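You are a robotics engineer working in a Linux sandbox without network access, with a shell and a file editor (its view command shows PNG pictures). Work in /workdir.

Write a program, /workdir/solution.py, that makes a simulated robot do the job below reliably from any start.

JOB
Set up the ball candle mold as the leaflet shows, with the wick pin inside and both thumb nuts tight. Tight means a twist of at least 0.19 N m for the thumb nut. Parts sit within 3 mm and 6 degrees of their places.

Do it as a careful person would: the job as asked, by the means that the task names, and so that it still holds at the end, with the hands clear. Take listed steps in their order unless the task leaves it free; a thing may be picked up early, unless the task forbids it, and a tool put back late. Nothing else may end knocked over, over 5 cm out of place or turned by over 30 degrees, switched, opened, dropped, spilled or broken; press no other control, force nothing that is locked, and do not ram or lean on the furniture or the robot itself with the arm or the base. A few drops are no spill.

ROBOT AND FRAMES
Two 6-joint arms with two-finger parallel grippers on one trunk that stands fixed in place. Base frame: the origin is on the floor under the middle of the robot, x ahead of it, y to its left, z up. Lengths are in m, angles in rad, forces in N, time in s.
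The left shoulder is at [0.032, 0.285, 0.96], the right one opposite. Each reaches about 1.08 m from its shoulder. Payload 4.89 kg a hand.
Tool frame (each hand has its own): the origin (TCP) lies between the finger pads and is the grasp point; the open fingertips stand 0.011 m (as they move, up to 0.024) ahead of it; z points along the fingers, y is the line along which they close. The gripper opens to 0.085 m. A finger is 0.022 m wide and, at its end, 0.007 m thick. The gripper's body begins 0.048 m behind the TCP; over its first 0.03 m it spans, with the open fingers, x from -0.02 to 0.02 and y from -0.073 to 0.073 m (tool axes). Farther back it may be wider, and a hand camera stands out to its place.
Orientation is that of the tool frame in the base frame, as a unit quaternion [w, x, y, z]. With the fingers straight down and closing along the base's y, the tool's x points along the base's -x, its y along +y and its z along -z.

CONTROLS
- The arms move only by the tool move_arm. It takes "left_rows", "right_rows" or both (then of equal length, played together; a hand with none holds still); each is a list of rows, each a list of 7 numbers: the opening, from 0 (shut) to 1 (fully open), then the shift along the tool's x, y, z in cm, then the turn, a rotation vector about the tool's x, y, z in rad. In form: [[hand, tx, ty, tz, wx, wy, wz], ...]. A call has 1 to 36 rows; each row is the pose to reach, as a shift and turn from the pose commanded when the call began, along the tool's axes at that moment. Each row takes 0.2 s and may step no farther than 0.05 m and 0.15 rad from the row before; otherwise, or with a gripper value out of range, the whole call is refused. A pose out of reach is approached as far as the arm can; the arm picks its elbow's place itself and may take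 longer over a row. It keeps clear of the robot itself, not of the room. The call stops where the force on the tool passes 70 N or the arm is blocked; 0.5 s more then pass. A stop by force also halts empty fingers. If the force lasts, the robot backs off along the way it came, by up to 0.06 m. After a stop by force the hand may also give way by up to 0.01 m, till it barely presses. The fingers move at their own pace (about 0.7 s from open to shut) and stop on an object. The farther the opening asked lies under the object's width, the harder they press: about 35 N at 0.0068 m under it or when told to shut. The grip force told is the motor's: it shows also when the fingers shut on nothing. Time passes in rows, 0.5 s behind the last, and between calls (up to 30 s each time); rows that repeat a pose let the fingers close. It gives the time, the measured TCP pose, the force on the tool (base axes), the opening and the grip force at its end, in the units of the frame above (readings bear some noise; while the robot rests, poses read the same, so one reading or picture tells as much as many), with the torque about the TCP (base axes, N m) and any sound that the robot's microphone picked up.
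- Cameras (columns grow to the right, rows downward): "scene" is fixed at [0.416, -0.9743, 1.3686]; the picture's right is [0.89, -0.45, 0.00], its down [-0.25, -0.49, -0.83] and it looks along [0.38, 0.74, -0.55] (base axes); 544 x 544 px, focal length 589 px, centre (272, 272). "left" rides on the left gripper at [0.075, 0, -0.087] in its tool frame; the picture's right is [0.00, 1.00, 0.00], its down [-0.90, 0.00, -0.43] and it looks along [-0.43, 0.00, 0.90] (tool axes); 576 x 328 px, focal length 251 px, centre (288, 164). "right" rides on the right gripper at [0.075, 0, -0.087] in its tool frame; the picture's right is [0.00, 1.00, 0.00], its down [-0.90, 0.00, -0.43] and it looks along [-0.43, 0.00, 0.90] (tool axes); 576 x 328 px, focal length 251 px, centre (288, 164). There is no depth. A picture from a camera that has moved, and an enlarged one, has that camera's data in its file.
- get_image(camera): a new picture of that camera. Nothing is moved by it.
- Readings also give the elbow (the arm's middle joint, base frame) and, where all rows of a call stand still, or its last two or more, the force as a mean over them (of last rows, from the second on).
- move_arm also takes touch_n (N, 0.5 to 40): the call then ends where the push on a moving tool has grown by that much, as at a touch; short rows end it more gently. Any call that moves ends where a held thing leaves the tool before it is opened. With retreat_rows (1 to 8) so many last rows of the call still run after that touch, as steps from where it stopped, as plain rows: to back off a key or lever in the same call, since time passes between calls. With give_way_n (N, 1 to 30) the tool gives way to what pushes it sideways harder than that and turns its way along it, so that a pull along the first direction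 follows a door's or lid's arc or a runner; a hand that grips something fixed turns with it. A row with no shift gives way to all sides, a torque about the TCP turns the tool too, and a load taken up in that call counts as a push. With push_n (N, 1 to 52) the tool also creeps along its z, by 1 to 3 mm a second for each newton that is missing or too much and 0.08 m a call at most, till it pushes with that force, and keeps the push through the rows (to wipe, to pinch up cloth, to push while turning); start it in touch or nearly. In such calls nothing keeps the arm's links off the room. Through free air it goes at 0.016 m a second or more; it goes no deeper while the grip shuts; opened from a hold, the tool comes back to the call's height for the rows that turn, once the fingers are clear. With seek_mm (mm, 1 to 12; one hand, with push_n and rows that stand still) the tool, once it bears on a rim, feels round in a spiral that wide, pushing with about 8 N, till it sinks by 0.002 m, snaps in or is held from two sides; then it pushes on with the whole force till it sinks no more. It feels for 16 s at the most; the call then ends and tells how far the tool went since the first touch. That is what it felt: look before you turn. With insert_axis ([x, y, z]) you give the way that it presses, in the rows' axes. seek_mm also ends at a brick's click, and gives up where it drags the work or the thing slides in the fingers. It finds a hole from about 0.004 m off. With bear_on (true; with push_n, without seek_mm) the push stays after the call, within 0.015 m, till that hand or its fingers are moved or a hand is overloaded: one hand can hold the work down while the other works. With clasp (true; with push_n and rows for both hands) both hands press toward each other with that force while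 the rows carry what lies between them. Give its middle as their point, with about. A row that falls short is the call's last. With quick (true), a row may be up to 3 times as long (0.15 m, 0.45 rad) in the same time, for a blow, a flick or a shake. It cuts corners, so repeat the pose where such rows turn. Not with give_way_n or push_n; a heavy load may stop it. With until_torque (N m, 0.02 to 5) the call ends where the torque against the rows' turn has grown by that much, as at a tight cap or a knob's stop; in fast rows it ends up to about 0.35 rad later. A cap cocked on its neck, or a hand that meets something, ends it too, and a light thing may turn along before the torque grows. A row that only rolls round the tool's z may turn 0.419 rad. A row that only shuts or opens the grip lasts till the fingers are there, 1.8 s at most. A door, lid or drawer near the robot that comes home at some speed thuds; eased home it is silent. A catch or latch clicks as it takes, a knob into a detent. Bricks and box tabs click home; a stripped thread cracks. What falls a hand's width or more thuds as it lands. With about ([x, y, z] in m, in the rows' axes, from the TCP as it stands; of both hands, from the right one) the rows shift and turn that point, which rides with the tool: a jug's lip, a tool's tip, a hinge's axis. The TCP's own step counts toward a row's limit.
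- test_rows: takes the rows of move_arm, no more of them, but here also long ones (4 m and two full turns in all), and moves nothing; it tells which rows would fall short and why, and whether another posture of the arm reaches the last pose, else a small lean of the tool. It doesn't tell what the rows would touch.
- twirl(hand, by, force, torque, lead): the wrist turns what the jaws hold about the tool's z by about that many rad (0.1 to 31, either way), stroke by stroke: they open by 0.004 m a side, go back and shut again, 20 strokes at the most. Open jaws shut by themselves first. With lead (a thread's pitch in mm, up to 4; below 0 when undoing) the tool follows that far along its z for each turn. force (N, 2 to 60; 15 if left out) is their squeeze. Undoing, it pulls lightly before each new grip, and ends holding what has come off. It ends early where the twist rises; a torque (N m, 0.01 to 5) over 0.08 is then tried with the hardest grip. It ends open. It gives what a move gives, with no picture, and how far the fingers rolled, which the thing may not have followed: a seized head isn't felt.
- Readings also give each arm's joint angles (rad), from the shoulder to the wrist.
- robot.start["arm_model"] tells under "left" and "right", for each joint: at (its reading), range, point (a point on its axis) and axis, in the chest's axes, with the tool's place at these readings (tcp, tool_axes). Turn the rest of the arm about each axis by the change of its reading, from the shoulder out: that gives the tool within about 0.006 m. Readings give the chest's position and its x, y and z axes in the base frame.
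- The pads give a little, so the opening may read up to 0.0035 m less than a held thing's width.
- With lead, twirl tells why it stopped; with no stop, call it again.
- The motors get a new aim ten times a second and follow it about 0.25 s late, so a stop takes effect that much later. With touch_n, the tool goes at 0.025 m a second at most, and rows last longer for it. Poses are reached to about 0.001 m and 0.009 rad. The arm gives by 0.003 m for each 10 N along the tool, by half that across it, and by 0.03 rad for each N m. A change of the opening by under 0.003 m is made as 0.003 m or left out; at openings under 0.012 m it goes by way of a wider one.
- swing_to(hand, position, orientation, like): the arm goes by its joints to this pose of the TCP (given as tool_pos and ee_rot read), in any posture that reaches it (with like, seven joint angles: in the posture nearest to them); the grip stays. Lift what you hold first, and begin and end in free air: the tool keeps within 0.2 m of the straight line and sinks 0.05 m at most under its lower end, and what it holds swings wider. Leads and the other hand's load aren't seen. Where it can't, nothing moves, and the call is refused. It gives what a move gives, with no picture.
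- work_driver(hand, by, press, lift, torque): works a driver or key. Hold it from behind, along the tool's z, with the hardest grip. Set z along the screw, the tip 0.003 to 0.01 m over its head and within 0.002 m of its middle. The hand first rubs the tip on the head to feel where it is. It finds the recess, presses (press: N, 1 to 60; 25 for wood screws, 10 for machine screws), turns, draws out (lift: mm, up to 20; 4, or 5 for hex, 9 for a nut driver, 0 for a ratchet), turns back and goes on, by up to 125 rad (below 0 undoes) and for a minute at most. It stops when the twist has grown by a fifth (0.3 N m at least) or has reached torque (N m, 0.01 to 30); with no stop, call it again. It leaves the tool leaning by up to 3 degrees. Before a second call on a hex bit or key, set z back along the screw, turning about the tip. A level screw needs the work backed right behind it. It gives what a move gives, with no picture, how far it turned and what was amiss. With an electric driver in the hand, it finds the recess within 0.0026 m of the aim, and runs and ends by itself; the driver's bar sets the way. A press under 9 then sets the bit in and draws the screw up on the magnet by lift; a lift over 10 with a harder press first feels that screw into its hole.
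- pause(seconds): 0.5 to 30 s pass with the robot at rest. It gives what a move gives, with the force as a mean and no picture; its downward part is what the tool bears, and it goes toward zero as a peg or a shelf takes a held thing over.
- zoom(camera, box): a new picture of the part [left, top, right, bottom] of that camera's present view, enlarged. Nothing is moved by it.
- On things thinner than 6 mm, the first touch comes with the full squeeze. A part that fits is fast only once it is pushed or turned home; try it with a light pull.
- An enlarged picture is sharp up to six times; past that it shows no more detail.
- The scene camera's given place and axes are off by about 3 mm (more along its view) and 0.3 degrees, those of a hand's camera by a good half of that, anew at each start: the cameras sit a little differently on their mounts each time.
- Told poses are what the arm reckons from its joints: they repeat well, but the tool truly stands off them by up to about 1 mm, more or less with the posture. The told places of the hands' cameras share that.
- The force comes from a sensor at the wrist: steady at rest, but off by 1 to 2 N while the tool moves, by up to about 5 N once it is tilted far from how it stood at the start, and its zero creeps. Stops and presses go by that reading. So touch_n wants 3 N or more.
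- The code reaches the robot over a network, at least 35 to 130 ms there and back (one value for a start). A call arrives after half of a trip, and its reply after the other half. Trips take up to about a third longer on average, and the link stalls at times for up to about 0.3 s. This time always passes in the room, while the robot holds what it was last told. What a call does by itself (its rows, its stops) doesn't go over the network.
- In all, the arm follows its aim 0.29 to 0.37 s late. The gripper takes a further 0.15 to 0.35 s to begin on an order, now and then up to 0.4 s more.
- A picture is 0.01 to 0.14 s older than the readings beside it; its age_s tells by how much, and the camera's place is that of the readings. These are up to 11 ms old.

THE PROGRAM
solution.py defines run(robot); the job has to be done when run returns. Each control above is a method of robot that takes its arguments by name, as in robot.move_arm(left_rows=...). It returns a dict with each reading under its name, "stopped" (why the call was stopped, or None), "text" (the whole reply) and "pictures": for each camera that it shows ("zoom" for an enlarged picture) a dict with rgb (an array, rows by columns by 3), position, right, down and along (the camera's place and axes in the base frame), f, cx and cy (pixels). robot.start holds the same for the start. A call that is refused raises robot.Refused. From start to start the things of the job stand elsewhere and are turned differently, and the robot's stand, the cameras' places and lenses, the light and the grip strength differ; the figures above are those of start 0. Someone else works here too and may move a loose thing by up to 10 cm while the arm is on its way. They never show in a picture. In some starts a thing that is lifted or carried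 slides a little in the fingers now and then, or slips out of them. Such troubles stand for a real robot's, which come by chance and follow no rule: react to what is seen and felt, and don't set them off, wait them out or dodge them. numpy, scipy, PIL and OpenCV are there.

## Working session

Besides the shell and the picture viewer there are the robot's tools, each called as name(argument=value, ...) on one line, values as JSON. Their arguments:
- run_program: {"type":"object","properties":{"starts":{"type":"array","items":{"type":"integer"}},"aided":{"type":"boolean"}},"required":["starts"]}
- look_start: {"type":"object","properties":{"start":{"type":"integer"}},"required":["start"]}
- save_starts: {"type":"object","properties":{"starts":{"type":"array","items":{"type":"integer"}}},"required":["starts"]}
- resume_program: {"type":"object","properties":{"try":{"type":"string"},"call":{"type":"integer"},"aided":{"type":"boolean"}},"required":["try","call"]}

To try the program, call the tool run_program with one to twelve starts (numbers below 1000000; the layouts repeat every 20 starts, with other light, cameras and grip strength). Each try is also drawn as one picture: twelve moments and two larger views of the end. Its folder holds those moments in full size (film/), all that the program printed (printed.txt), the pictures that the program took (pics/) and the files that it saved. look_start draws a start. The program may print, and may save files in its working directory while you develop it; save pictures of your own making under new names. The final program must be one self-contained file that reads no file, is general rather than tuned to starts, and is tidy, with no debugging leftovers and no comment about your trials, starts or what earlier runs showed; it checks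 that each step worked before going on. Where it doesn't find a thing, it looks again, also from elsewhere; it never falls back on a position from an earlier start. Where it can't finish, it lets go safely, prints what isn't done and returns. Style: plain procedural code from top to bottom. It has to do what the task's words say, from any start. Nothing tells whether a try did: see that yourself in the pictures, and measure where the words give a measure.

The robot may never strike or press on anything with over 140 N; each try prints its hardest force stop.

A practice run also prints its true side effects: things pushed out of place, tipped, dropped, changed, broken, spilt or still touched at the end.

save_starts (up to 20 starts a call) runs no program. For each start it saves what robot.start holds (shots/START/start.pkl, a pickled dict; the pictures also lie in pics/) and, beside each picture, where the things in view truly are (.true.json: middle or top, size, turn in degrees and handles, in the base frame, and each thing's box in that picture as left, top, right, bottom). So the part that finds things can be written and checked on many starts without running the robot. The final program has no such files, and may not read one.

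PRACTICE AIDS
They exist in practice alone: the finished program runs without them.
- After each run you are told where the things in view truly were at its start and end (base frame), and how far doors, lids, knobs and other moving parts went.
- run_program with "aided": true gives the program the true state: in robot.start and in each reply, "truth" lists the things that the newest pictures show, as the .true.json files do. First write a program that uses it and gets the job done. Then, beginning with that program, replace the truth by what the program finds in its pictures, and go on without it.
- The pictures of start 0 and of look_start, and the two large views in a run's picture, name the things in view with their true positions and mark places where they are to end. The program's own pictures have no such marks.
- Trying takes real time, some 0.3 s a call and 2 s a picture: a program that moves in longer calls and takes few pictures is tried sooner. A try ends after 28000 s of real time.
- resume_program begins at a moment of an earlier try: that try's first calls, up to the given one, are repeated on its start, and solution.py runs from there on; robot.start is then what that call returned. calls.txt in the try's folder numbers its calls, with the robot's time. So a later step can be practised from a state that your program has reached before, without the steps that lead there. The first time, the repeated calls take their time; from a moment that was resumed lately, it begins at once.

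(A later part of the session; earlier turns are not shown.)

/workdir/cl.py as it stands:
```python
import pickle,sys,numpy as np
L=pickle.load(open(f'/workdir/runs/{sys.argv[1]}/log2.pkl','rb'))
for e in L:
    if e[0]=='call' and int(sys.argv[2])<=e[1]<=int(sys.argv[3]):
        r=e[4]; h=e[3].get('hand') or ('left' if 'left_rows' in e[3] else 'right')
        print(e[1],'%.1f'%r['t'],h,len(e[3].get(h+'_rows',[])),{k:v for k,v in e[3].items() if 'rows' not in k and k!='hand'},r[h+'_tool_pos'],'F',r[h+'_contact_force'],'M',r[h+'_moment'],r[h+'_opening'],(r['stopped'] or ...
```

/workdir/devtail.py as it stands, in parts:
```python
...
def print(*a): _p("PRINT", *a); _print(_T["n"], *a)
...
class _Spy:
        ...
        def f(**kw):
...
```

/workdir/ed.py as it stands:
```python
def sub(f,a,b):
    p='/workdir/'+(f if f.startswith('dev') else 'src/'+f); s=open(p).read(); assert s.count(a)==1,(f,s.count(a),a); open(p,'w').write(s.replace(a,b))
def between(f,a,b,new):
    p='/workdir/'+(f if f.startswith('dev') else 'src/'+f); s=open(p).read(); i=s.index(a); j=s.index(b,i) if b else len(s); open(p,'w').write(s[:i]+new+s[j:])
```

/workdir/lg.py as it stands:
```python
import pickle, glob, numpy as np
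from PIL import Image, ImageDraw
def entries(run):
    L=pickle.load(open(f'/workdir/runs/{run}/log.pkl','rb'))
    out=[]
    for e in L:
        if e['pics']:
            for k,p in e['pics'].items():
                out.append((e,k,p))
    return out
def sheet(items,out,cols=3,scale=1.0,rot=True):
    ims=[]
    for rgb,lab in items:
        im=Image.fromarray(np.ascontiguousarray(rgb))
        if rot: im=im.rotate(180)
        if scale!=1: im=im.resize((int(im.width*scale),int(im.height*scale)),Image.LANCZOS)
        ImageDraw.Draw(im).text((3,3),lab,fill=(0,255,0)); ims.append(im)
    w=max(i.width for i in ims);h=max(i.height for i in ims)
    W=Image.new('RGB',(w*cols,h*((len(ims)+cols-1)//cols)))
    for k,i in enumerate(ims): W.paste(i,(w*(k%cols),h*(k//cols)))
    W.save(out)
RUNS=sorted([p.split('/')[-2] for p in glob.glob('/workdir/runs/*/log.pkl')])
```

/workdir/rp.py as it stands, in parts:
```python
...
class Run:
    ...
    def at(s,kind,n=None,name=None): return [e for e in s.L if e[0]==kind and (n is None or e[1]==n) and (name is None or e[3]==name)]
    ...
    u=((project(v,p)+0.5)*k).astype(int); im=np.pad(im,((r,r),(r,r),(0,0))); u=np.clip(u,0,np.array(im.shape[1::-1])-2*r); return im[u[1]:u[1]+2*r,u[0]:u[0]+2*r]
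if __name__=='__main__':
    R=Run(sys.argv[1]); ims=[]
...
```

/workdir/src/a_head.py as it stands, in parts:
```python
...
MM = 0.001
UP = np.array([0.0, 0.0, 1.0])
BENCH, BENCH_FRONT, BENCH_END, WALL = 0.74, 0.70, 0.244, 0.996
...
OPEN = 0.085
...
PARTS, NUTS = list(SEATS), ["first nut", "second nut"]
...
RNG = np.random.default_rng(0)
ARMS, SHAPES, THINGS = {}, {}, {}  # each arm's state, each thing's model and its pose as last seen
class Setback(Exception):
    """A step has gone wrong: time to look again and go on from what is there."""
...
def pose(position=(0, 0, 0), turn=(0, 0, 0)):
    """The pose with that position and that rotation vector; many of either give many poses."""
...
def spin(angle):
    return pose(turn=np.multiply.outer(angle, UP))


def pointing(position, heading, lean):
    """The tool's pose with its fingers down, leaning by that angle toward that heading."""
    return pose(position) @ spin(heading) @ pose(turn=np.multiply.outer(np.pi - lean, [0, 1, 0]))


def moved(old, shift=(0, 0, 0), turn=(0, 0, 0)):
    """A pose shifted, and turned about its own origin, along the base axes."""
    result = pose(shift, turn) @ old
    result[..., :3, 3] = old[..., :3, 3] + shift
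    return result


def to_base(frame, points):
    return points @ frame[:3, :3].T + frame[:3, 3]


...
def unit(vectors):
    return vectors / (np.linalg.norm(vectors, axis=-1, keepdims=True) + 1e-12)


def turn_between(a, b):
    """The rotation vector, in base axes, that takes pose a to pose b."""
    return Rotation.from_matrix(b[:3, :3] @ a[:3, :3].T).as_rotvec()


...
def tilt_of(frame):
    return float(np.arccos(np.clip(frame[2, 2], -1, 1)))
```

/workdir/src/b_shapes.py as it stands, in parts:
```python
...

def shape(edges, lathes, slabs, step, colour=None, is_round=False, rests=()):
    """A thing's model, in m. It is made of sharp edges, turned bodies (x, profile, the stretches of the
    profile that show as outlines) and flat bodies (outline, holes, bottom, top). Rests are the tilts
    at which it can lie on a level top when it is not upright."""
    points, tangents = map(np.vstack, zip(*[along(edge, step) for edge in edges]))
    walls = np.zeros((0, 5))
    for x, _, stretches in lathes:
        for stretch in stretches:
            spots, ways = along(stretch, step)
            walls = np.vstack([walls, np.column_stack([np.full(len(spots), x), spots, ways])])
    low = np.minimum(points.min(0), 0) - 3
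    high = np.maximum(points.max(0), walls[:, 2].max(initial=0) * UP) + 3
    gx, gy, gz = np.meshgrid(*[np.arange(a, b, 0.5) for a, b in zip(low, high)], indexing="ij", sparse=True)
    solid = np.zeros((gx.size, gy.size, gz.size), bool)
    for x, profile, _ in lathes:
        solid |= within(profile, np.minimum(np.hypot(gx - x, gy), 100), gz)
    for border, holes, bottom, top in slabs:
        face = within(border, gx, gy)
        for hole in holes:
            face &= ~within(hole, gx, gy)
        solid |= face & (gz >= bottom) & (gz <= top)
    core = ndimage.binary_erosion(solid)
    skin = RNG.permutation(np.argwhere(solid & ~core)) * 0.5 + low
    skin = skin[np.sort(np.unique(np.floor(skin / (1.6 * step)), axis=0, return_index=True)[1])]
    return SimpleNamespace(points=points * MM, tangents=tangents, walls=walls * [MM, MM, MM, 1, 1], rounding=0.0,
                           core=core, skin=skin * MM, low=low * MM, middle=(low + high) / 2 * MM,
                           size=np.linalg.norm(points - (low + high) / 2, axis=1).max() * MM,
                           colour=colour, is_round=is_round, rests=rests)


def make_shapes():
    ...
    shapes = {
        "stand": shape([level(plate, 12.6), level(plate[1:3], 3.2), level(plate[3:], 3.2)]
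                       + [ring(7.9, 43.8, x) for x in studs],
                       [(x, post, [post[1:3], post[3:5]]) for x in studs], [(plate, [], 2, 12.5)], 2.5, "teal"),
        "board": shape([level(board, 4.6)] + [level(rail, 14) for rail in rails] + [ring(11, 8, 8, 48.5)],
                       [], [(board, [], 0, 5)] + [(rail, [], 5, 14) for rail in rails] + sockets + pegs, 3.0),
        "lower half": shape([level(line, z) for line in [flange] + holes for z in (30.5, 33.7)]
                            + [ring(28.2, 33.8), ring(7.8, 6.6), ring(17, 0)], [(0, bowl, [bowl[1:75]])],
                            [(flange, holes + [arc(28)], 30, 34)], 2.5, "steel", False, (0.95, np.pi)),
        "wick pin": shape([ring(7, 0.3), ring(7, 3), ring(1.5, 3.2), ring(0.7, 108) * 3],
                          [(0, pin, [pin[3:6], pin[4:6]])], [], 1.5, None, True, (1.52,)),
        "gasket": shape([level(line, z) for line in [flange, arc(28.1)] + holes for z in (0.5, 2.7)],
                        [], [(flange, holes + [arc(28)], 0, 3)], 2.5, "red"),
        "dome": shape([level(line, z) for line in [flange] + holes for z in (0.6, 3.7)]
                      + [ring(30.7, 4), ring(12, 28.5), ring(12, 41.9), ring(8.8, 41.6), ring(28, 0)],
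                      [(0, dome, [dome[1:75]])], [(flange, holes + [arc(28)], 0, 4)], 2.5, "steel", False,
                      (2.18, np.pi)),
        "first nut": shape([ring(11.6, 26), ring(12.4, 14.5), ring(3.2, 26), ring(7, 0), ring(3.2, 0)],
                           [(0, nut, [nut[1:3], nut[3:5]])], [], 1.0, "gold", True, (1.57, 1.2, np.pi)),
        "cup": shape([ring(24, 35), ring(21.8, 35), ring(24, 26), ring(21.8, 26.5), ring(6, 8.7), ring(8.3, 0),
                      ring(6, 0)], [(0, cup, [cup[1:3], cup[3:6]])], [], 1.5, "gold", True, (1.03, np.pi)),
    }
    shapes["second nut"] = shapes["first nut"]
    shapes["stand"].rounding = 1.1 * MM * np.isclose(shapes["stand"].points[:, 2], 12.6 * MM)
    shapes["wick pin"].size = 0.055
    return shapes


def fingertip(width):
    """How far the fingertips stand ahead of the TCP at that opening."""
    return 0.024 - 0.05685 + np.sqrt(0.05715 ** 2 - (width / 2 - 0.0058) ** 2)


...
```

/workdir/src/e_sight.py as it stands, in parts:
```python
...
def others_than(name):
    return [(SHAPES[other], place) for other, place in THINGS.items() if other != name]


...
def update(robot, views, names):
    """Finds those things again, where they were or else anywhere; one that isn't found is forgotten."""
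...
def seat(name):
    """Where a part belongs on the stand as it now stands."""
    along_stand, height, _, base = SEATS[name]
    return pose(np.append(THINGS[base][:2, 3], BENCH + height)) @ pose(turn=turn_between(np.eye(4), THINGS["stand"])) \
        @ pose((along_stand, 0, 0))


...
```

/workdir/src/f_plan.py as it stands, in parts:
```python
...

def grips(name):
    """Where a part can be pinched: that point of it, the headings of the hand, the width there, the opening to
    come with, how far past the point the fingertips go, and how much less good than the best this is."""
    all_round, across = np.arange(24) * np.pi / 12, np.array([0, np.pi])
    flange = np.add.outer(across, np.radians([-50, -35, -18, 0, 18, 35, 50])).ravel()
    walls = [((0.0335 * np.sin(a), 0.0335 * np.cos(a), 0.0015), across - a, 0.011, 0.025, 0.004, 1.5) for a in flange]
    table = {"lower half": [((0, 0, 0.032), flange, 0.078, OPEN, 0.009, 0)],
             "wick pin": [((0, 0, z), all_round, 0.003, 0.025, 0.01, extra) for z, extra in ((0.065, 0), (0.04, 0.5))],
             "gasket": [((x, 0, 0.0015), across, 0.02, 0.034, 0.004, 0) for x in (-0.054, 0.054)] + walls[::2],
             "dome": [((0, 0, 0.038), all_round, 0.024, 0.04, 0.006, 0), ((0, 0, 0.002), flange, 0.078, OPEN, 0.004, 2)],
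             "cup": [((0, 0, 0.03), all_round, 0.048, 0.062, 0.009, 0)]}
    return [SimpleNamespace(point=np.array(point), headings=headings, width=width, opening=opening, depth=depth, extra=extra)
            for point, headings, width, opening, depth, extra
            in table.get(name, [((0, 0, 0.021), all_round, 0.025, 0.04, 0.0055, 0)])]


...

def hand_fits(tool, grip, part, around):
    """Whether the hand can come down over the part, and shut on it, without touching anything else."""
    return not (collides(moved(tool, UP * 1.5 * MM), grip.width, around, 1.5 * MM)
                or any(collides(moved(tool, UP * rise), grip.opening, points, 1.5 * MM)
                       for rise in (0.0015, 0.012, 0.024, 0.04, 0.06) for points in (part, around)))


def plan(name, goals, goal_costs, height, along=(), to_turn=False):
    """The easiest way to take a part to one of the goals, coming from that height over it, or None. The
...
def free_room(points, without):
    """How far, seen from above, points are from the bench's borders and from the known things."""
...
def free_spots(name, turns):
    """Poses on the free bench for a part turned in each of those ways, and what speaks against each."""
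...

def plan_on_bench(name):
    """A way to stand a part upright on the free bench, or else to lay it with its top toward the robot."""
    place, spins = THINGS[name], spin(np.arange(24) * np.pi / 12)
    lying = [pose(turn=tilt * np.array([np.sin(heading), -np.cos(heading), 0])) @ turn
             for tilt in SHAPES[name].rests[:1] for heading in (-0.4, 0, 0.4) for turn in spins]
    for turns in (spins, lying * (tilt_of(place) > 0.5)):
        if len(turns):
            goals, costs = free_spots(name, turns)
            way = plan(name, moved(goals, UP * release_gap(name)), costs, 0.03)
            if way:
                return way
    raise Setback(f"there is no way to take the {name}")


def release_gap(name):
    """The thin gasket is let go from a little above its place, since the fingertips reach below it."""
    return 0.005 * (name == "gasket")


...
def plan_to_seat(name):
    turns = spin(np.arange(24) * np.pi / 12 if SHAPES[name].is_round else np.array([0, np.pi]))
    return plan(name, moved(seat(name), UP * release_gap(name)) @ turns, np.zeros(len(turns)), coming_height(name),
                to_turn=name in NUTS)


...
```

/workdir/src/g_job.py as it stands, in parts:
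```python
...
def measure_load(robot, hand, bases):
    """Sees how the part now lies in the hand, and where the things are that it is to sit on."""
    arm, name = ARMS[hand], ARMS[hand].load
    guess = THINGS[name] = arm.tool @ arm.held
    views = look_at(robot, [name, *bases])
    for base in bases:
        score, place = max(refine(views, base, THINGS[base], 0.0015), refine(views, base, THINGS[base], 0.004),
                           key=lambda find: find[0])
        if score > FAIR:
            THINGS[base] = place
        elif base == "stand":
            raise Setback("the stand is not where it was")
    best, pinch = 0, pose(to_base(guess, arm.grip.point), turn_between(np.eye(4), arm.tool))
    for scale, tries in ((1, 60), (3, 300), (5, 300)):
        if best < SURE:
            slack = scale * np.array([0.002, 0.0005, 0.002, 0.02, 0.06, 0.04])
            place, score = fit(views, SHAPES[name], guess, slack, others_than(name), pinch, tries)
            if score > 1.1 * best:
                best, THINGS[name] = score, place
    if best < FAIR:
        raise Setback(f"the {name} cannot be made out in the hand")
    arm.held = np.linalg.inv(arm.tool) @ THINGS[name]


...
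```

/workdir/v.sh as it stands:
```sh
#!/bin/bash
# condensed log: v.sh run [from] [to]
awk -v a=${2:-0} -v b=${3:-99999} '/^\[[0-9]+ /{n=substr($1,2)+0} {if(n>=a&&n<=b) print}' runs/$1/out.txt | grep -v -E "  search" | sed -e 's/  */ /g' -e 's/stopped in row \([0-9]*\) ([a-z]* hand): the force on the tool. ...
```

```bash
cd /workdir; ./v.sh 017_start4 50 72 | cut -c1-220; echo; ./v.sh 017_start3 78 236 | grep -v -E "TOOK|RELEASED" | cut -c1-220
```

```text
[52 66] refine lower half 0.70 (783 161 740.0 y-84 t0) err [-0.7 0.1 0. ] y-0 T0
[58 72] refine lower half 0.69 (783 161 740.4 y-84 t0) err [-0.6 0.3 0.4] y-0 T0
[59 74] TOOK lower half 0.0775
[60 76] move_arm left F [-0.1, 0.1, 0.0] M [-0.04, -0.04, -0.02] w 0.0672 stopped in row 11 (left hand): the held thing left the tool; the commanded 
[60 76] PRINT Setback: the lower half has slipped out of the fingers
[71 83] SURVEY 26s B76 G67 C65 F71 N63 D65 L63** (801 174 753.7 y-63 t55) W58 S73
[71 83] PLAN lower half None 0s
[71 83] PLAN lower half None 0s
[71 83] PLAN lower half None 0s
[71 83] PRINT Setback: there is no way to take the lower half

[82 116] refine wick pin 0.59 (822 -173 745.3 y0 t0) err [0.6 0.9 0.3] y0 T0
[86 127] move_arm right F [0.7, -0.3, -0.4] M [0.04, 0.11, -0.02] w 0.0029 touch 10
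[86 127] PRINT Setback: the hand has met something
[89 134] move_arm right F [0.6, -0.2, -0.6] M [0.04, 0.12, -0.03] w 0.0 stopped in row 8 (right hand): the held thing left the tool; the commanded 
[89 134] PRINT the wick pin has slipped out of the fingers
[120 142] SURVEY l 35s S45**** B74 G65 C61 F66 N59 D57 W60******** (781 -15 769.9 y-2 t68) S65 L56
[120 142] PLAN wick pin left 3.04 [ 0. 0. 65.] tool (794 53 814.7 y-73 t142) end (765 12 838.1 y154 t146) 0s
[124 187] refine wick pin 0.58 (780 -13 771.9 y-3 t68) err [1. 1.3 0.3] y-0 T68
[135 198] refine wick pin 0.55 (780 -13 771.6 y-2 t67) err [0.8 1.4 0.4] y0 T68
[142 211] held 0.45/0.45/0.46 (785 5 770.1 y-131 t4) mv [ 5.4 0.1 -1.1] 4 err [0.6 0. 1. ] y-0 T4 S60 [0.3 0.7 0. ] y-0 L56 [0.1 0.7 0.6] y0
[145 214] held 0.48/0.48/0.48 (778 5 772.2 y-132 t0) mv [-0. -0.2 1. ] 0 err [0.8 0.8 1.2] y0 T0 S61 [0.2 0.8 0. ] y-0 L55 [0.1 0.8 0.4] y-0
[147 219] move_arm left F [0.0, 1.1, 0.7] M [-0.17, 0.0, -0.05] w 0.0029 touch 12
[149 219] held 0.48/0.48/0.48 (779 4 758.8 y-132 t0) mv [-0.6 0.2 -0.2] 0 err [0.2 0.5 0.8] y-0 T0 S59 [1.6 0.7 0. ] y-0 L56 [0. 0.7 0.4] y0
[158 228] SURVEY lw 3s B74 G64 C61 F65 N60 D57 W63* S66 L56
[158 228] PLAN gasket right 1.32 [-54. 0. 1.5] tool (756 -252 776.6 y-179 t165) end (785 -54 815.5 y-86 t165) 0s
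[161 236] refine gasket 0.68 (814 -251 754.9 y1 t0) err [0.1 1. 1.4] y-0 T0
[170 245] refine gasket 0.66 (814 -251 754.8 y1 t0) err [0.1 0.7 1.3] y-0 T0
[178 260] held 0.62 (781 5 879.0 y94 t0) mv [ 0.1 0.5 -0.6] 0 err [0.1 1.1 0.5] y-0 T0 S62 [ 1. 0.4 -0. ] y-0
[183 265] held 0.57 (781 4 811.4 y94 t2) mv [ 0.1 -0.5 -1.9] 2 err [0. 0.8 0.9] y-0 T2 S64 [0.7 0.7 0. ] y-0
[188 272] held 0.53 (781 5 792.4 y93 t0) mv [ 0. 0.2 -0. ] 0 err [ 0.2 0.4 -0.1] y-1 T1 S68 [0.7 0.8 0. ] y-0
[197 279] SURVEY lwg 2s B74 G65 C61 F65 N59 D57 S68 W65*
[197 279] PLAN dome left 0.22 [ 0. 0. 38.] tool (935 140 797.1 y150 t165) end (777 7 846.4 y154 t165) 0s
[201 289] refine dome 0.56 (939 138 740.1 y-90 t0) err [-0.3 1.6 0.1] y0 T0
[208 296] refine dome 0.57 (939 138 740.3 y-90 t0) err [-0.4 1.7 0.3] y0 T0
[210 303] move_arm left F [-0.1, 0.4, -0.1] M [-0.07, -0.01, -0.02] w 0.0133 stopped in row 18 (left hand): the held thing left the tool; the commanded 
[210 303] PRINT Setback: the dome has slipped out of the fingers
[223 310] SURVEY lwg 6s B74 C60 F64 N58 D59** S68 W66* G65
[223 310] PLAN dome left 0.40 [ 0. 0. 38.] tool (945 137 795.8 y162 t156) end (774 6 845.4 y169 t156) 0s
[227 324] refine dome 0.59 (951 135 740.1 y-93 t0) err [-0.8 1.3 0.1] y-0 T0
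[234 331] refine dome 0.58 (951 135 740.3 y-93 t0) err [-0.9 1.3 0.3] y-0 T0
[235 333] PRINT Setback: there is no clear way for the hand
[235 333] PRINT there is no clear way for the hand
```

```bash
cd /workdir && python cl.py 017_start3 83 92 60; python cl.py 017_start4 57 62 60; python cl.py 017_start3 206 212 60
```

```text
83 117.4 right 1 {} [0.8223, -0.1738, 0.8248] F [0.1, -0.1, -0.5] M [0.02, 0.01, 0.0] 0.0032 
84 121.1 right 15 {'touch_n': 10} [0.8222, -0.1741, 0.8972] F [0.6, -0.3, -0.9] M [0.03, 0.11, -0.04] 0.0032 
85 123.9 right 10 {} [0.8187, -0.045, 0.8967] F [0.5, -0.7, -0.3] M [0.11, 0.1, -0.04] 0.0029 
86 126.6 right 10 {'touch_n': 8} [0.8183, -0.0457, 0.8615] F [0.7, -0.3, -0.4] M [0.04, 0.11, -0.02] 0.0029 stopped in row 10 (right hand): the force on the tool change
87 128.2 right 4 {'touch_n': 10} [0.8183, -0.0458, 0.8798] F [-0.1, 0.2, -0.9] M [-0.01, 0.03, -0.03] 0.0029 
88 131.1 right 11 {} [0.7666, 0.083, 0.8788] F [5.0, -4.8, -1.3] M [-0.25, -0.31, 0.21] 0.0061 
89 133.7 right 8 {'touch_n': 8} [0.763, 0.0875, 0.8396] F [0.6, -0.2, -0.6] M [0.04, 0.12, -0.03] 0.0 stopped in row 8 (right hand): the held thing left the tool;
90 135.0 right 1 {} [0.7628, 0.0873, 0.8397] F [0.6, -0.3, -0.5] M [0.06, 0.13, -0.02] 0.0248 
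91 139.7 right 20 {} [0.7034, -0.133, 1.0036] F [-0.1, 0.5, -1.0] M [-0.01, -0.04, -0.04] 0.0853 
92 142.0 right 8 {} [0.68, -0.2216, 1.0697] F [-0.6, 0.3, -1.0] M [-0.01, -0.11, -0.09] 0.0853 
59 73.5 left 1 {} [0.7826, 0.1623, 0.7763] F [-0.3, 0.1, 1.6] M [0.0, -0.02, 0.01] 0.0775 
60 76.3 left 15 {'touch_n': 10} [0.7827, 0.1622, 0.8259] F [-0.1, 0.1, 0.0] M [-0.04, -0.04, -0.02] 0.0672 stopped in row 11 (left hand): the held thing left the tool;
61 77.7 left 1 {} [0.7827, 0.1623, 0.826] F [-0.1, 0.0, 0.0] M [-0.04, -0.04, -0.01] 0.0852 
62 78.6 left 1 {} [0.7828, 0.162, 0.8338] F [0.1, 0.2, -0.6] M [-0.06, -0.02, -0.03] 0.0852 
206 296.1 left 6 {'touch_n': 4} [0.9345, 0.1407, 0.7954] F [0.1, 0.5, 0.0] M [-0.07, 0.02, -0.02] 0.0403 
209 298.1 left 1 {} [0.9345, 0.1407, 0.7955] F [0.3, 0.7, 0.0] M [-0.12, 0.02, -0.02] 0.023 
210 302.7 left 20 {'touch_n': 10} [0.9348, 0.1412, 0.8819] F [-0.1, 0.4, -0.1] M [-0.07, -0.01, -0.02] 0.0133 stopped in row 18 (left hand): the held thing left the tool;
211 304.2 left 1 {} [0.9348, 0.1412, 0.8816] F [0.0, 0.8, -0.2] M [-0.12, -0.01, -0.04] 0.0403 
212 308.9 left 20 {} [0.7135, 0.2107, 1.0454] F [0.6, 2.0, -1.2] M [-0.32, 0.03, -0.1] 0.0853 
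```

```bash
cd /workdir && python - <<'E'
from ed import *
between('f_plan.py','def grips(name)','def hand_fits','''def pinch(frame, headings, width, opening, depth, extra=0):
    """A way to grip a part: the fingers come along the z axis of that frame on it, at one of the headings and
    with that opening, till their tips are so deep past it, and shut on that width. Extra counts against it."""
    return SimpleNamespace(frame=frame, point=frame[:3, 3], headings=headings, width=width, opening=opening,
                           depth=depth, extra=extra)


def grips(name):
    all_round, across = np.arange(24) * np.pi / 12, np.array([0, np.pi])
    beside_ears = np.add.outer(across, np.radians([-50, -35, -18, 0, 18, 35, 50])).ravel()
    flange = pose(UP * {"lower half": 0.032, "dome": 0.002}.get(name, 0.0015))
    ears = [flange @ pose((x, 0, 0)) for x in (-0.054, 0.054)]
    rim = [flange @ spin(angle) @ pose((0, 0.0335, 0)) for angle in beside_ears[[0, 2, 4, 6, 7, 9, 11, 13]]]
    thin = name == "gasket"
    edges = [pinch(at, across, 0.02, 0.034, 0.004, 0 if thin else 4) for at in ears] \\
        + [pinch(at, across, 0.011 if thin else 0.013, 0.025, 0.004, 1.5 if thin else 4) for at in rim]
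    faces = [pinch(at @ pose(turn=(-np.pi / 2, 0, 0)), across, 0.004, 0.02, 0.0005, 5) for at in rim] \\
        + [pinch(at @ pose(turn=(np.pi / 2, 0, 0)), across, 0.004, 0.02, 0.002, 5) for at in ears]
    if name == "lower half":
        return [pinch(flange, beside_ears, 0.078, OPEN, 0.009), pinch(pose(UP * 0.004), all_round, 0.034, 0.05, 0.003),
                *edges, *faces]
    if name == "dome":
        return [pinch(pose(UP * 0.038), all_round, 0.024, 0.04, 0.006), pinch(flange, beside_ears, 0.078, OPEN, 0.004, 2),
                *edges[:2], *faces]
    if name == "wick pin":
        return [pinch(pose(UP * z), all_round, 0.003, 0.025, 0.01, extra) for z, extra in ((0.065, 0), (0.04, 0.5), (0.09, 1))]
    if name == "cup":
        return [pinch(pose(UP * 0.03), all_round, 0.048, 0.062, 0.009), pinch(pose(UP * 0.004), all_round, 0.0166, 0.03, 0.003, 2)]
    if name in NUTS:
        return [pinch(pose(UP * 0.021), all_round, 0.025, 0.04, 0.0055), pinch(pose(UP * 0.004), all_round, 0.014, 0.028, 0.003, 2)]
    return edges + faces


def grasps(grip, place):
    """Tool poses for that grip on a part at that place, some raised to keep off what lies below, and their costs."""
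    leans = np.append([0, 0.13, 0.26], np.arange(0.42, np.pi, 0.177))
    heading, lean, rise = (values.ravel() for values in np.meshgrid(
        grip.headings, np.append(leans, -leans[1:]), np.array([0, 1.5, 3, 4.5, 6.5, 8.5, 10.5, 12.5]) * MM))
    tools = place @ grip.frame @ pointing((0, 0, 0), heading, lean) @ pose(UP * (grip.depth - fingertip(grip.width)))
    shift = rise[:, None] * tools[:, 2, :3] * [1, 0, 1]
    good = (tools[:, 2, 2] < -0.55) & (np.abs(shift[:, 0]) < 0.0095) & (grip.depth + shift[:, 2] > -0.6 * MM)
    cost = grip.extra + 2 * np.minimum(lean ** 2, 1) + 200 * rise + RNG.uniform(0, 0.1, len(lean))
    return (tools @ pose(shift))[good], cost[good]


''')
between('f_plan.py','def plan_on_bench','def release_gap','''def righted(place, tilt):
    """The turns, at all headings, that a part has once it is tipped up the shortest way till that tilt is left."""
    turn, headings = pose(turn=turn_between(np.eye(4), place)), spin(np.arange(24) * np.pi / 12)
    axes = headings[::3, :3, 0] if tilt_of(place) > 2.9 else [unit(np.cross(place[:3, 2], UP))]
    return np.vstack([headings @ pose(turn=axis * (tilt_of(place) - tilt)) @ turn for axis in axes])


def plan_on_bench(name):
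    """A way to put a part on the free bench so that it is easier to take: upright, or so nearly that it rights
    itself; else on its side with its top toward the robot; else, from upside down, on its side anyhow."""
    place, model = THINGS[name], SHAPES[name]
    tilt, side = tilt_of(place), model.rests[0] if model.rests else 0
    choices = [righted(place, 0), righted(place, model.topples / 2), righted(place, model.topples * 0.75)]
    if tilt > model.topples:
        lying = [righted(place, side + more) for more in (0, 0.3)[:1 + (tilt > side + 0.5)]]
        choices += [turns[turns[:, 0, 2] < -0.8 * np.hypot(*turns[:, :2, 2].T)] for turns in lying]
        choices += lying * (tilt > side + 0.5)
    for turns in choices:
        goals, costs = free_spots(name, turns)
        way = plan(name, moved(goals, UP * release_gap(name)), costs, 0.03)
        if way:
            return way
    raise Setback(f"there is no way to take the {name}")


''')
sub('b_shapes.py','colour=None, is_round=False, rests=()):','colour=None, is_round=False, topples=0, rests=()):')
sub('b_shapes.py','''Rests are the tilts
    at which it can lie on a level top when it is not upright."""''','''It topples beyond a
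    certain tilt, and then comes to rest at one of certain others."""''')
sub('b_shapes.py','is_round=is_round, rests=rests)','is_round=is_round, topples=topples, rests=rests)')
sub('b_shapes.py','"steel", False, (0.95, np.pi))','"steel", False, 0.65, (0.95, np.pi))')
sub('b_shapes.py','None, True, (1.52,))','None, True, 0.15, (1.52,))')
sub('b_shapes.py','2.5, "red")','2.5, "red", False, 1.4)')
sub('b_shapes.py','''"steel", False,
                      (2.18, np.pi))''','''"steel", False,
                      1.1, (2.28, np.pi))''')
sub('b_shapes.py','True, (1.57, 1.2, np.pi))','True, 0.35, (1.57, 1.2, np.pi))')
sub('b_shapes.py','True, (1.03, np.pi))','True, 0.33, (1.03, np.pi))')
sub('g_job.py','best, pinch = 0,','best, pivot = 0,')
sub('g_job.py','others_than(name), pinch, tries)','others_than(name), pivot, tries)')
E
cat > t6.py <<'E'
from rp import *
from scipy.optimize import minimize
def rest(name,turn):
    m=SHAPES[name]; pts=np.vstack([m.skin,m.points]); com=m.skin.mean(0); d=-turn[2,:3].copy()
    h=lambda d:((pts-com)@unit(d)).max()
    for k in range(1500):
        e=unit(d+RNG.normal(size=3)*0.02*(1-k/1600))
        if h(e)<h(d): d=e
    w=turn[:3,:3]@d; ax=np.cross(w,-UP); R=pose(turn=unit(ax)*np.arccos(np.clip(-w[2],-1,1)))@turn
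    return R
def lay(name,R,xy):
    m=SHAPES[name]; pts=to_base(R,m.skin-m.middle); return pose([*xy,BENCH-pts[:,2].min()])@R@pose(-m.middle)
def scene(name,run='017_start5'):
    T=Run(run).at('survey')[0][3]; THINGS.clear(); THINGS.update(T)
    for n in PARTS[:PARTS.index(name)]: THINGS[n]=seat(n)
if __name__=='__main__':
  for name in sys.argv[2:]:
    name=name.replace('_',' '); res={}
    for k in range(int(sys.argv[1])):
        scene(name,['017_start5','017_start1','017_start3'][k%3]); m=SHAPES[name]
        R=rest(name,pose(turn=Rotation.random(random_state=k).as_rotvec()) if k%4==0 else spin(RNG.uniform(0,7))@pose(turn=(0,m.rests[0] if m.rests else 0,0))@spin(RNG.uniform(0,7)))
        while True:
            xy=RNG.uniform([0.74,-0.2 if name not in('dome','lower half') else -0.1],[0.94,0.05 if name not in('dome','lower half') else 0.2]); P=lay(name,R,xy); pts=to_base(P,m.skin)
            if free_room(pts,[name]).min()>0.004: break
        THINGS[name]=P; seq='t%.0f'%np.degrees(tilt_of(P)); t0=time.time(); hd=np.degrees(np.arctan2(P[1,2],P[0,2]))
        for step in range(5):
            way=plan_to_seat(name)
            if way: seq+=' seat(%d)'%way.grip.extra; break
            try: way=plan_on_bench(name)
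            except Setback: seq+=' FAIL'; break
            G=way.goal; THINGS[name]=lay(name,rest(name,pose(turn=turn_between(np.eye(4),G))),to_base(G,m.middle)[:2])
            seq+=' >%.0f(%d)'%(np.degrees(tilt_of(G)),way.grip.extra)+('=%.0f'%np.degrees(tilt_of(THINGS[name])) if abs(tilt_of(G)-tilt_of(THINGS[name]))>0.1 else '')
        else: seq+=' LOOP'
        print(name[:5],(xy*1e3).round().astype(int),'h%.0f'%hd,seq,'%.0fs'%(time.time()-t0),flush=True)
E
(timeout 560 python t6.py 14 lower_half cup > /tmp/o1.txt 2>&1 &) ; timeout 560 python t6.py 14 first_nut wick_pin > /tmp/o2.txt 2>&1; cat /tmp/o1.txt /tmp/o2.txt
```

```text
lower [770 114] h-53 t54 seat(0) 0s
lower [938  16] h-165 t54 seat(0) 0s
lower [907  15] h21 t54 >54(5) seat(0) 1s
lower [829 200] h-121 t54 seat(0) 0s
lower [820 165] h-49 t54 >0(0) seat(0) 1s
lower [880  48] h84 t54 seat(0) 0s
lower [844 127] h-169 t54 seat(0) 0s
lower [792 170] h-146 t54 seat(0) 0s
lower [777 133] h-132 t54 seat(0) 0s
lower [844 113] h85 t0 seat(0) 0s
lower [797  98] h-43 t54 seat(4) 0s
lower [773  87] h81 t0 seat(0) 0s
lower [758 130] h41 t54 >0(0) seat(0) 1s
lower [908  -1] h-144 t54 seat(0) 0s
cup [912 -64] h-54 t59 >9(0)=0 seat(0) 0s
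cup [752 -69] h-141 t59 seat(0) 0s
cup [933  24] h-29 t59 >9(0)=0 seat(0) 0s
cup [925 -30] h-108 t59 seat(0) 0s
cup [897 -18] h-67 t59 FAIL 1s
cup [916 -58] h31 t59 seat(0) 0s
cup [920  39] h-94 t59 >59(0) seat(0) 1s
cup [906 -94] h113 t59 seat(0) 0s
cup [903   9] h-133 t59 seat(0) 0s
cup [897  -2] h-12 t59 >9(0)=0 seat(0) 0s
cup [912   2] h80 t59 seat(0) 0s
cup [924 -88] h-52 t59 >9(0)=0 seat(0) 0s
cup [921 -20] h25 t59 seat(0) 0s
cup [897  11] h-46 t59 >59(0) seat(0) 1s
first [753 -66] h-54 t70 >0(0) seat(0) 0s
first [924 -97] h65 t90 >90(0) >0(0) seat(0) 1s
first [922 -49] h23 t90 >90(0) >0(0) seat(0) 1s
first [921   2] h-159 t90 >90(0) >0(0) seat(0) 1s
first [911 -45] h-63 t70 >10(0)=0 seat(0) 0s
first [ 925 -139] h53 t90 >90(0) >0(0) seat(0) 1s
first [915  17] h110 t90 >0(0) seat(0) 0s
first [890  20] h-175 t90 >10(0)=0 seat(0) 0s
first [910   2] h-129 t70 >0(0) seat(0) 0s
first [937  19] h-125 t90 >10(0)=0 seat(0) 0s
first [877  -3] h110 t91 >0(0) seat(0) 0s
first [920 -24] h-151 t90 >90(0) >0(0) seat(0) 1s
first [908 -29] h28 t70 >15(0)=0 seat(0) 0s
first [744 -58] h102 t90 >0(0) seat(0) 0s
wick  [926 -81] h-53 t93 >87(0)=93 seat(0) 1s
wick  [924 -24] h25 t93 >87(0)=93 seat(0) 1s
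wick  [742 -37] h-92 t93 >87(0)=93 seat(0) 1s
wick  [935 -38] h-65 t93 >87(0)=93 seat(0) 1s
wick  [917  33] h-57 t93 >87(0)=93 seat(0) 0s
wick  [743 -13] h-66 t93 >87(0)=93 seat(0) 1s
wick  [ 742 -126] h74 t93 >87(0)=93 seat(0) 1s
wick  [922 -10] h37 t93 >87(0)=93 seat(0) 1s
wick  [885 -97] h-128 t93 >87(0)=93 seat(0) 0s
wick  [ 823 -112] h0 t93 FAIL 0s
wick  [927   1] h172 t93 seat(0) 0s
wick  [863  38] h180 t93 FAIL 0s
wick  [932 -34] h31 t93 >87(0)=93 seat(0) 0s
wick  [939  -5] h-73 t93 >87(0)=93 seat(0) 0s
```

```bash
cd /workdir && ls && wc -l src/* && cat src/a_head.py src/b_shapes.py
```

```text
D.pkl
base.py
build.py
cl.py
dev.py
devtail.py
dv.py
ed.py
exp1.py
exp2.py
exp3.py
lg.py
mont.py
off.pkl
old
pics
reach.py
rp.py
runs
s.sh
shots
show.py
solution.py
src
start0
t1.py
t2.py
t3.py
t4.py
t5.py
t6.py
v.sh
   93 src/a_head.py
  129 src/b_shapes.py
  296 src/c_vision.py
  167 src/d_arms.py
  182 src/e_sight.py
  172 src/f_plan.py
  267 src/g_job.py
 1306 total
"""Sets up the ball candle mold: lower half, wick pin, gasket, dome, two thumb nuts, pouring cup.

Parts are found by fitting their outlines to the hand cameras' pictures. Each is measured again in
the hand, lowered by touch and checked in its place; one that has moved or fallen is sought anew.
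Poses are 4 x 4 matrices in the base frame. A part's own z axis points up as it sits in the mold.
"""
from types import SimpleNamespace

import cv2
import numpy as np
from scipy import ndimage
from scipy.spatial import cKDTree
from scipy.spatial.transform import Rotation

MM = 0.001
UP = np.array([0.0, 0.0, 1.0])
BENCH, BENCH_FRONT, BENCH_END, WALL = 0.74, 0.70, 0.244, 0.996
REGIONS = [(-0.05, 0.25), (-0.295, -0.03)]  # the bench's halves, from y to y
SIDES = {"left": 1, "right": -1}
OPEN = 0.085
STUD, PIN_TIP = 0.055, 0.125  # from the middle of the stand's foot
TWIST = 0.27  # N m
AIM_ERROR = 0.0007  # rad, of a hand's camera
SURE, FAIR = 0.5, 0.33  # shares of a thing's edges that a picture has to show

# The leaflet's order. For each part: its seat along and above the stand, the height over the seat at
# which it first meets something, and the thing that centres it.
SEATS = {"lower half": (0, 0.014, 0.018, "stand"), "wick pin": (0, 0.0175, 0.004, "lower half"),
         "gasket": (0, 0.048, 0.014, "stand"), "dome": (0, 0.051, 0.011, "stand"),
         "first nut": (STUD, 0.061, 0.001, "stand"), "second nut": (-STUD, 0.061, 0.001, "stand"),
         "cup": (0, 0.085, 0.008, "dome")}
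PARTS, NUTS = list(SEATS), ["first nut", "second nut"]
EASIEST_FIRST = ["board", "gasket", "cup", *NUTS, "dome", "lower half", "wick pin"]

RNG = np.random.default_rng(0)
ARMS, SHAPES, THINGS = {}, {}, {}  # each arm's state, each thing's model and its pose as last seen


class Setback(Exception):
    """A step has gone wrong: time to look again and go on from what is there."""


# ---------------------------------------------------------------- poses

def pose(position=(0, 0, 0), turn=(0, 0, 0)):
    """The pose with that position and that rotation vector; many of either give many poses."""
    position, turn = np.broadcast_arrays(np.array(position, float), np.array(turn, float))
    result = np.zeros(turn.shape[:-1] + (4, 4)) + np.eye(4)
    result[..., :3, :3] = Rotation.from_rotvec(turn.reshape(-1, 3).copy()).as_matrix().reshape(turn.shape + (3,))
    result[..., :3, 3] = position
    return result


def spin(angle):
    return pose(turn=np.multiply.outer(angle, UP))


def pointing(position, heading, lean):
    """The tool's pose with its fingers down, leaning by that angle toward that heading."""
    return pose(position) @ spin(heading) @ pose(turn=np.multiply.outer(np.pi - lean, [0, 1, 0]))


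def moved(old, shift=(0, 0, 0), turn=(0, 0, 0)):
    """A pose shifted, and turned about its own origin, along the base axes."""
    result = pose(shift, turn) @ old
    result[..., :3, 3] = old[..., :3, 3] + shift
    return result


def to_base(frame, points):
    return points @ frame[:3, :3].T + frame[:3, 3]


def to_frame(frame, points):
    return (points - frame[:3, 3]) @ frame[:3, :3]


def unit(vectors):
    return vectors / (np.linalg.norm(vectors, axis=-1, keepdims=True) + 1e-12)


def turn_between(a, b):
    """The rotation vector, in base axes, that takes pose a to pose b."""
    return Rotation.from_matrix(b[:3, :3] @ a[:3, :3].T).as_rotvec()


def apart(a, b):
    """The distance and the angle between two poses."""
    return np.linalg.norm(b[:3, 3] - a[:3, 3]), np.linalg.norm(turn_between(a, b))


def tilt_of(frame):
    return float(np.arccos(np.clip(frame[2, 2], -1, 1)))

# ---------------------------------------------------------------- shapes of the things (mm)

def along(line, step):
    """Evenly spaced points on a polyline, and its direction at each."""
    line = np.array(line, float)
    run = np.append(0, np.cumsum(np.linalg.norm(np.diff(line, axis=0), axis=1)))
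    count = max(1, round(run[-1] / step))
    at = (np.arange(count) + 0.5) * run[-1] / count
    points = np.stack([np.interp(at, run, column) for column in line.T], 1)
    return points, unit(np.diff(line, axis=0))[np.searchsorted(run, at) - 1]


def arc(radius, start=0, end=360, centre=(0, 0)):
    angles = np.radians(np.linspace(start, end, 73))
    return [(centre[0] + radius * np.cos(a), centre[1] + radius * np.sin(a)) for a in angles]


def oblong(x0, x1, y0, y1):
    return [(x0, y0), (x1, y0), (x1, y1), (x0, y1), (x0, y0)]


def level(line, z):
    return [(x, y, z) for x, y in line]


def ring(radius, z, x=0, y=0):
    return level(arc(radius, centre=(x, y)), z)


def within(polygon, u, v):
    """Which of the points (u, v) lie inside the polygon."""
    raster = np.zeros((1200, 1200), np.uint8)
    cv2.fillPoly(raster, [np.int32(np.round(np.array(polygon) * 5) + 600)], 1)
    return raster[np.int32(np.round(v * 5)) + 600, np.int32(np.round(u * 5)) + 600] > 0


def shape(edges, lathes, slabs, step, colour=None, is_round=False, topples=0, rests=()):
    """A thing's model, in m. It is made of sharp edges, turned bodies (x, profile, the stretches of the
    profile that show as outlines) and flat bodies (outline, holes, bottom, top). It topples beyond a
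    certain tilt, and then comes to rest at one of certain others."""
    points, tangents = map(np.vstack, zip(*[along(edge, step) for edge in edges]))
    walls = np.zeros((0, 5))
    for x, _, stretches in lathes:
        for stretch in stretches:
            spots, ways = along(stretch, step)
            walls = np.vstack([walls, np.column_stack([np.full(len(spots), x), spots, ways])])
    low = np.minimum(points.min(0), 0) - 3
    high = np.maximum(points.max(0), walls[:, 2].max(initial=0) * UP) + 3
    gx, gy, gz = np.meshgrid(*[np.arange(a, b, 0.5) for a, b in zip(low, high)], indexing="ij", sparse=True)
    solid = np.zeros((gx.size, gy.size, gz.size), bool)
    for x, profile, _ in lathes:
        solid |= within(profile, np.minimum(np.hypot(gx - x, gy), 100), gz)
    for border, holes, bottom, top in slabs:
        face = within(border, gx, gy)
        for hole in holes:
            face &= ~within(hole, gx, gy)
        solid |= face & (gz >= bottom) & (gz <= top)
    core = ndimage.binary_erosion(solid)
    skin = RNG.permutation(np.argwhere(solid & ~core)) * 0.5 + low
    skin = skin[np.sort(np.unique(np.floor(skin / (1.6 * step)), axis=0, return_index=True)[1])]
    return SimpleNamespace(points=points * MM, tangents=tangents, walls=walls * [MM, MM, MM, 1, 1], rounding=0.0,
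                           core=core, skin=skin * MM, low=low * MM, middle=(low + high) / 2 * MM,
                           size=np.linalg.norm(points - (low + high) / 2, axis=1).max() * MM,
                           colour=colour, is_round=is_round, topples=topples, rests=rests)


def make_shapes():
    studs = (-STUD / MM, STUD / MM)
    plate, board = oblong(-75, 75, -45, 45), oblong(-95, 95, -73.5, 73.5)
    rails = [oblong(x - 4, x + 4, -64.5, 6.5) for x in (-26, 26)]
    sockets = [(arc(13, centre=(60, 48.5)), [arc(9, centre=(60, 48.5))], 5, 13),
               (arc(11, centre=(8, 48.5)), [arc(8, centre=(8, 48.5))], 5, 8)]
    pegs = [(arc(2.5, centre=(x, 48.5)), [], 5, 15) for x in (-75, -33)]
    flange = arc(39, 15, 165) + [(-65, 10), (-65, -10)] + arc(39, 195, 345) + [(65, -10), (65, 10), (37.7, 10.1)]
    holes = [arc(3.8, centre=(x, 0)) for x in studs]
    post = [(0, 13), (8, 13), (8, 44), (2.7, 44), (2.7, 61), (2.1, 62), (0, 62)]
    bowl = [(0, 0), (17, 0), *arc(31, -57, -7, (0, 34)), (31, 34), *arc(28, 0, -74, (0, 34)), (7.8, 3.5), (0, 3.5)]
    dome = [(31, 0), *arc(31, 7, 67), (12, 42), (9, 42), *arc(28, 71, 0)]
    pin = [(0, 0), (7, 0), (7, 3), (1.5, 3), (1.5, 104.5), (0.7, 108), (0, 108)]
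    nut = [(3.2, 0), (7, 0), (7, 14), (12.4, 14), (12.4, 25), (11.5, 26), (3.2, 26)]
    cup = [(6, 0), (8.3, 0), (8.3, 8), (12.2, 8), (24, 26), (24, 35), (21.8, 35), (21.8, 26), (6, 8)]
    shapes = {
        "stand": shape([level(plate, 12.6), level(plate[1:3], 3.2), level(plate[3:], 3.2)]
                       + [ring(7.9, 43.8, x) for x in studs],
                       [(x, post, [post[1:3], post[3:5]]) for x in studs], [(plate, [], 2, 12.5)], 2.5, "teal"),
        "board": shape([level(board, 4.6)] + [level(rail, 14) for rail in rails] + [ring(11, 8, 8, 48.5)],
                       [], [(board, [], 0, 5)] + [(rail, [], 5, 14) for rail in rails] + sockets + pegs, 3.0),
        "lower half": shape([level(line, z) for line in [flange] + holes for z in (30.5, 33.7)]
                            + [ring(28.2, 33.8), ring(7.8, 6.6), ring(17, 0)], [(0, bowl, [bowl[1:75]])],
                            [(flange, holes + [arc(28)], 30, 34)], 2.5, "steel", False, 0.65, (0.95, np.pi)),
        "wick pin": shape([ring(7, 0.3), ring(7, 3), ring(1.5, 3.2), ring(0.7, 108) * 3],
                          [(0, pin, [pin[3:6], pin[4:6]])], [], 1.5, None, True, 0.15, (1.52,)),
        "gasket": shape([level(line, z) for line in [flange, arc(28.1)] + holes for z in (0.5, 2.7)],
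                        [], [(flange, holes + [arc(28)], 0, 3)], 2.5, "red", False, 1.4),
        "dome": shape([level(line, z) for line in [flange] + holes for z in (0.6, 3.7)]
                      + [ring(30.7, 4), ring(12, 28.5), ring(12, 41.9), ring(8.8, 41.6), ring(28, 0)],
                      [(0, dome, [dome[1:75]])], [(flange, holes + [arc(28)], 0, 4)], 2.5, "steel", False,
                      1.1, (2.28, np.pi)),
        "first nut": shape([ring(11.6, 26), ring(12.4, 14.5), ring(3.2, 26), ring(7, 0), ring(3.2, 0)],
                           [(0, nut, [nut[1:3], nut[3:5]])], [], 1.0, "gold", True, 0.35, (1.57, 1.2, np.pi)),
        "cup": shape([ring(24, 35), ring(21.8, 35), ring(24, 26), ring(21.8, 26.5), ring(6, 8.7), ring(8.3, 0),
                      ring(6, 0)], [(0, cup, [cup[1:3], cup[3:6]])], [], 1.5, "gold", True, 0.33, (1.03, np.pi)),
    }
    shapes["second nut"] = shapes["first nut"]
    shapes["stand"].rounding = 1.1 * MM * np.isclose(shapes["stand"].points[:, 2], 12.6 * MM)
    shapes["wick pin"].size = 0.055
    return shapes


def fingertip(width):
    """How far the fingertips stand ahead of the TCP at that opening."""
    return 0.024 - 0.05685 + np.sqrt(0.05715 ** 2 - (width / 2 - 0.0058) ** 2)


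def in_hand(points, width, margin):
    """Which points (tool frame) lie within the margin of the fingers, their links, the body or the camera."""
    x, y, z = points[..., 0], np.abs(points[..., 1]), points[..., 2]
    out, back, inner = y - width / 2, fingertip(width) - z, min(margin, 0.002)
    finger = (np.abs(x) < 0.011 + margin) & (back > -margin) & (back < 0.05) & (out > -inner) \
        & (out < 0.007 + 0.4 * back + margin)
    margin *= 2
    links = (np.abs(x) < 0.02 + margin) & (back > 0.037 - margin) & (z > -0.1) & (y < 0.073 + margin) \
        & (out < 0.02 + 1.2 * (back - 0.037) + margin) \
        & ((out > -inner - (back - 0.037) * width / 0.085) | (z < margin - 0.048))
    body = (np.hypot(x, y) < 0.04 + margin) & (z < margin - 0.098) & (z > -0.3)
    boxes = (np.abs(x - 0.019) < 0.078 + margin) & (y < 0.018 + margin) & (np.abs(z + 0.105) < 0.021 + margin)
    return finger | links | body | boxes
```

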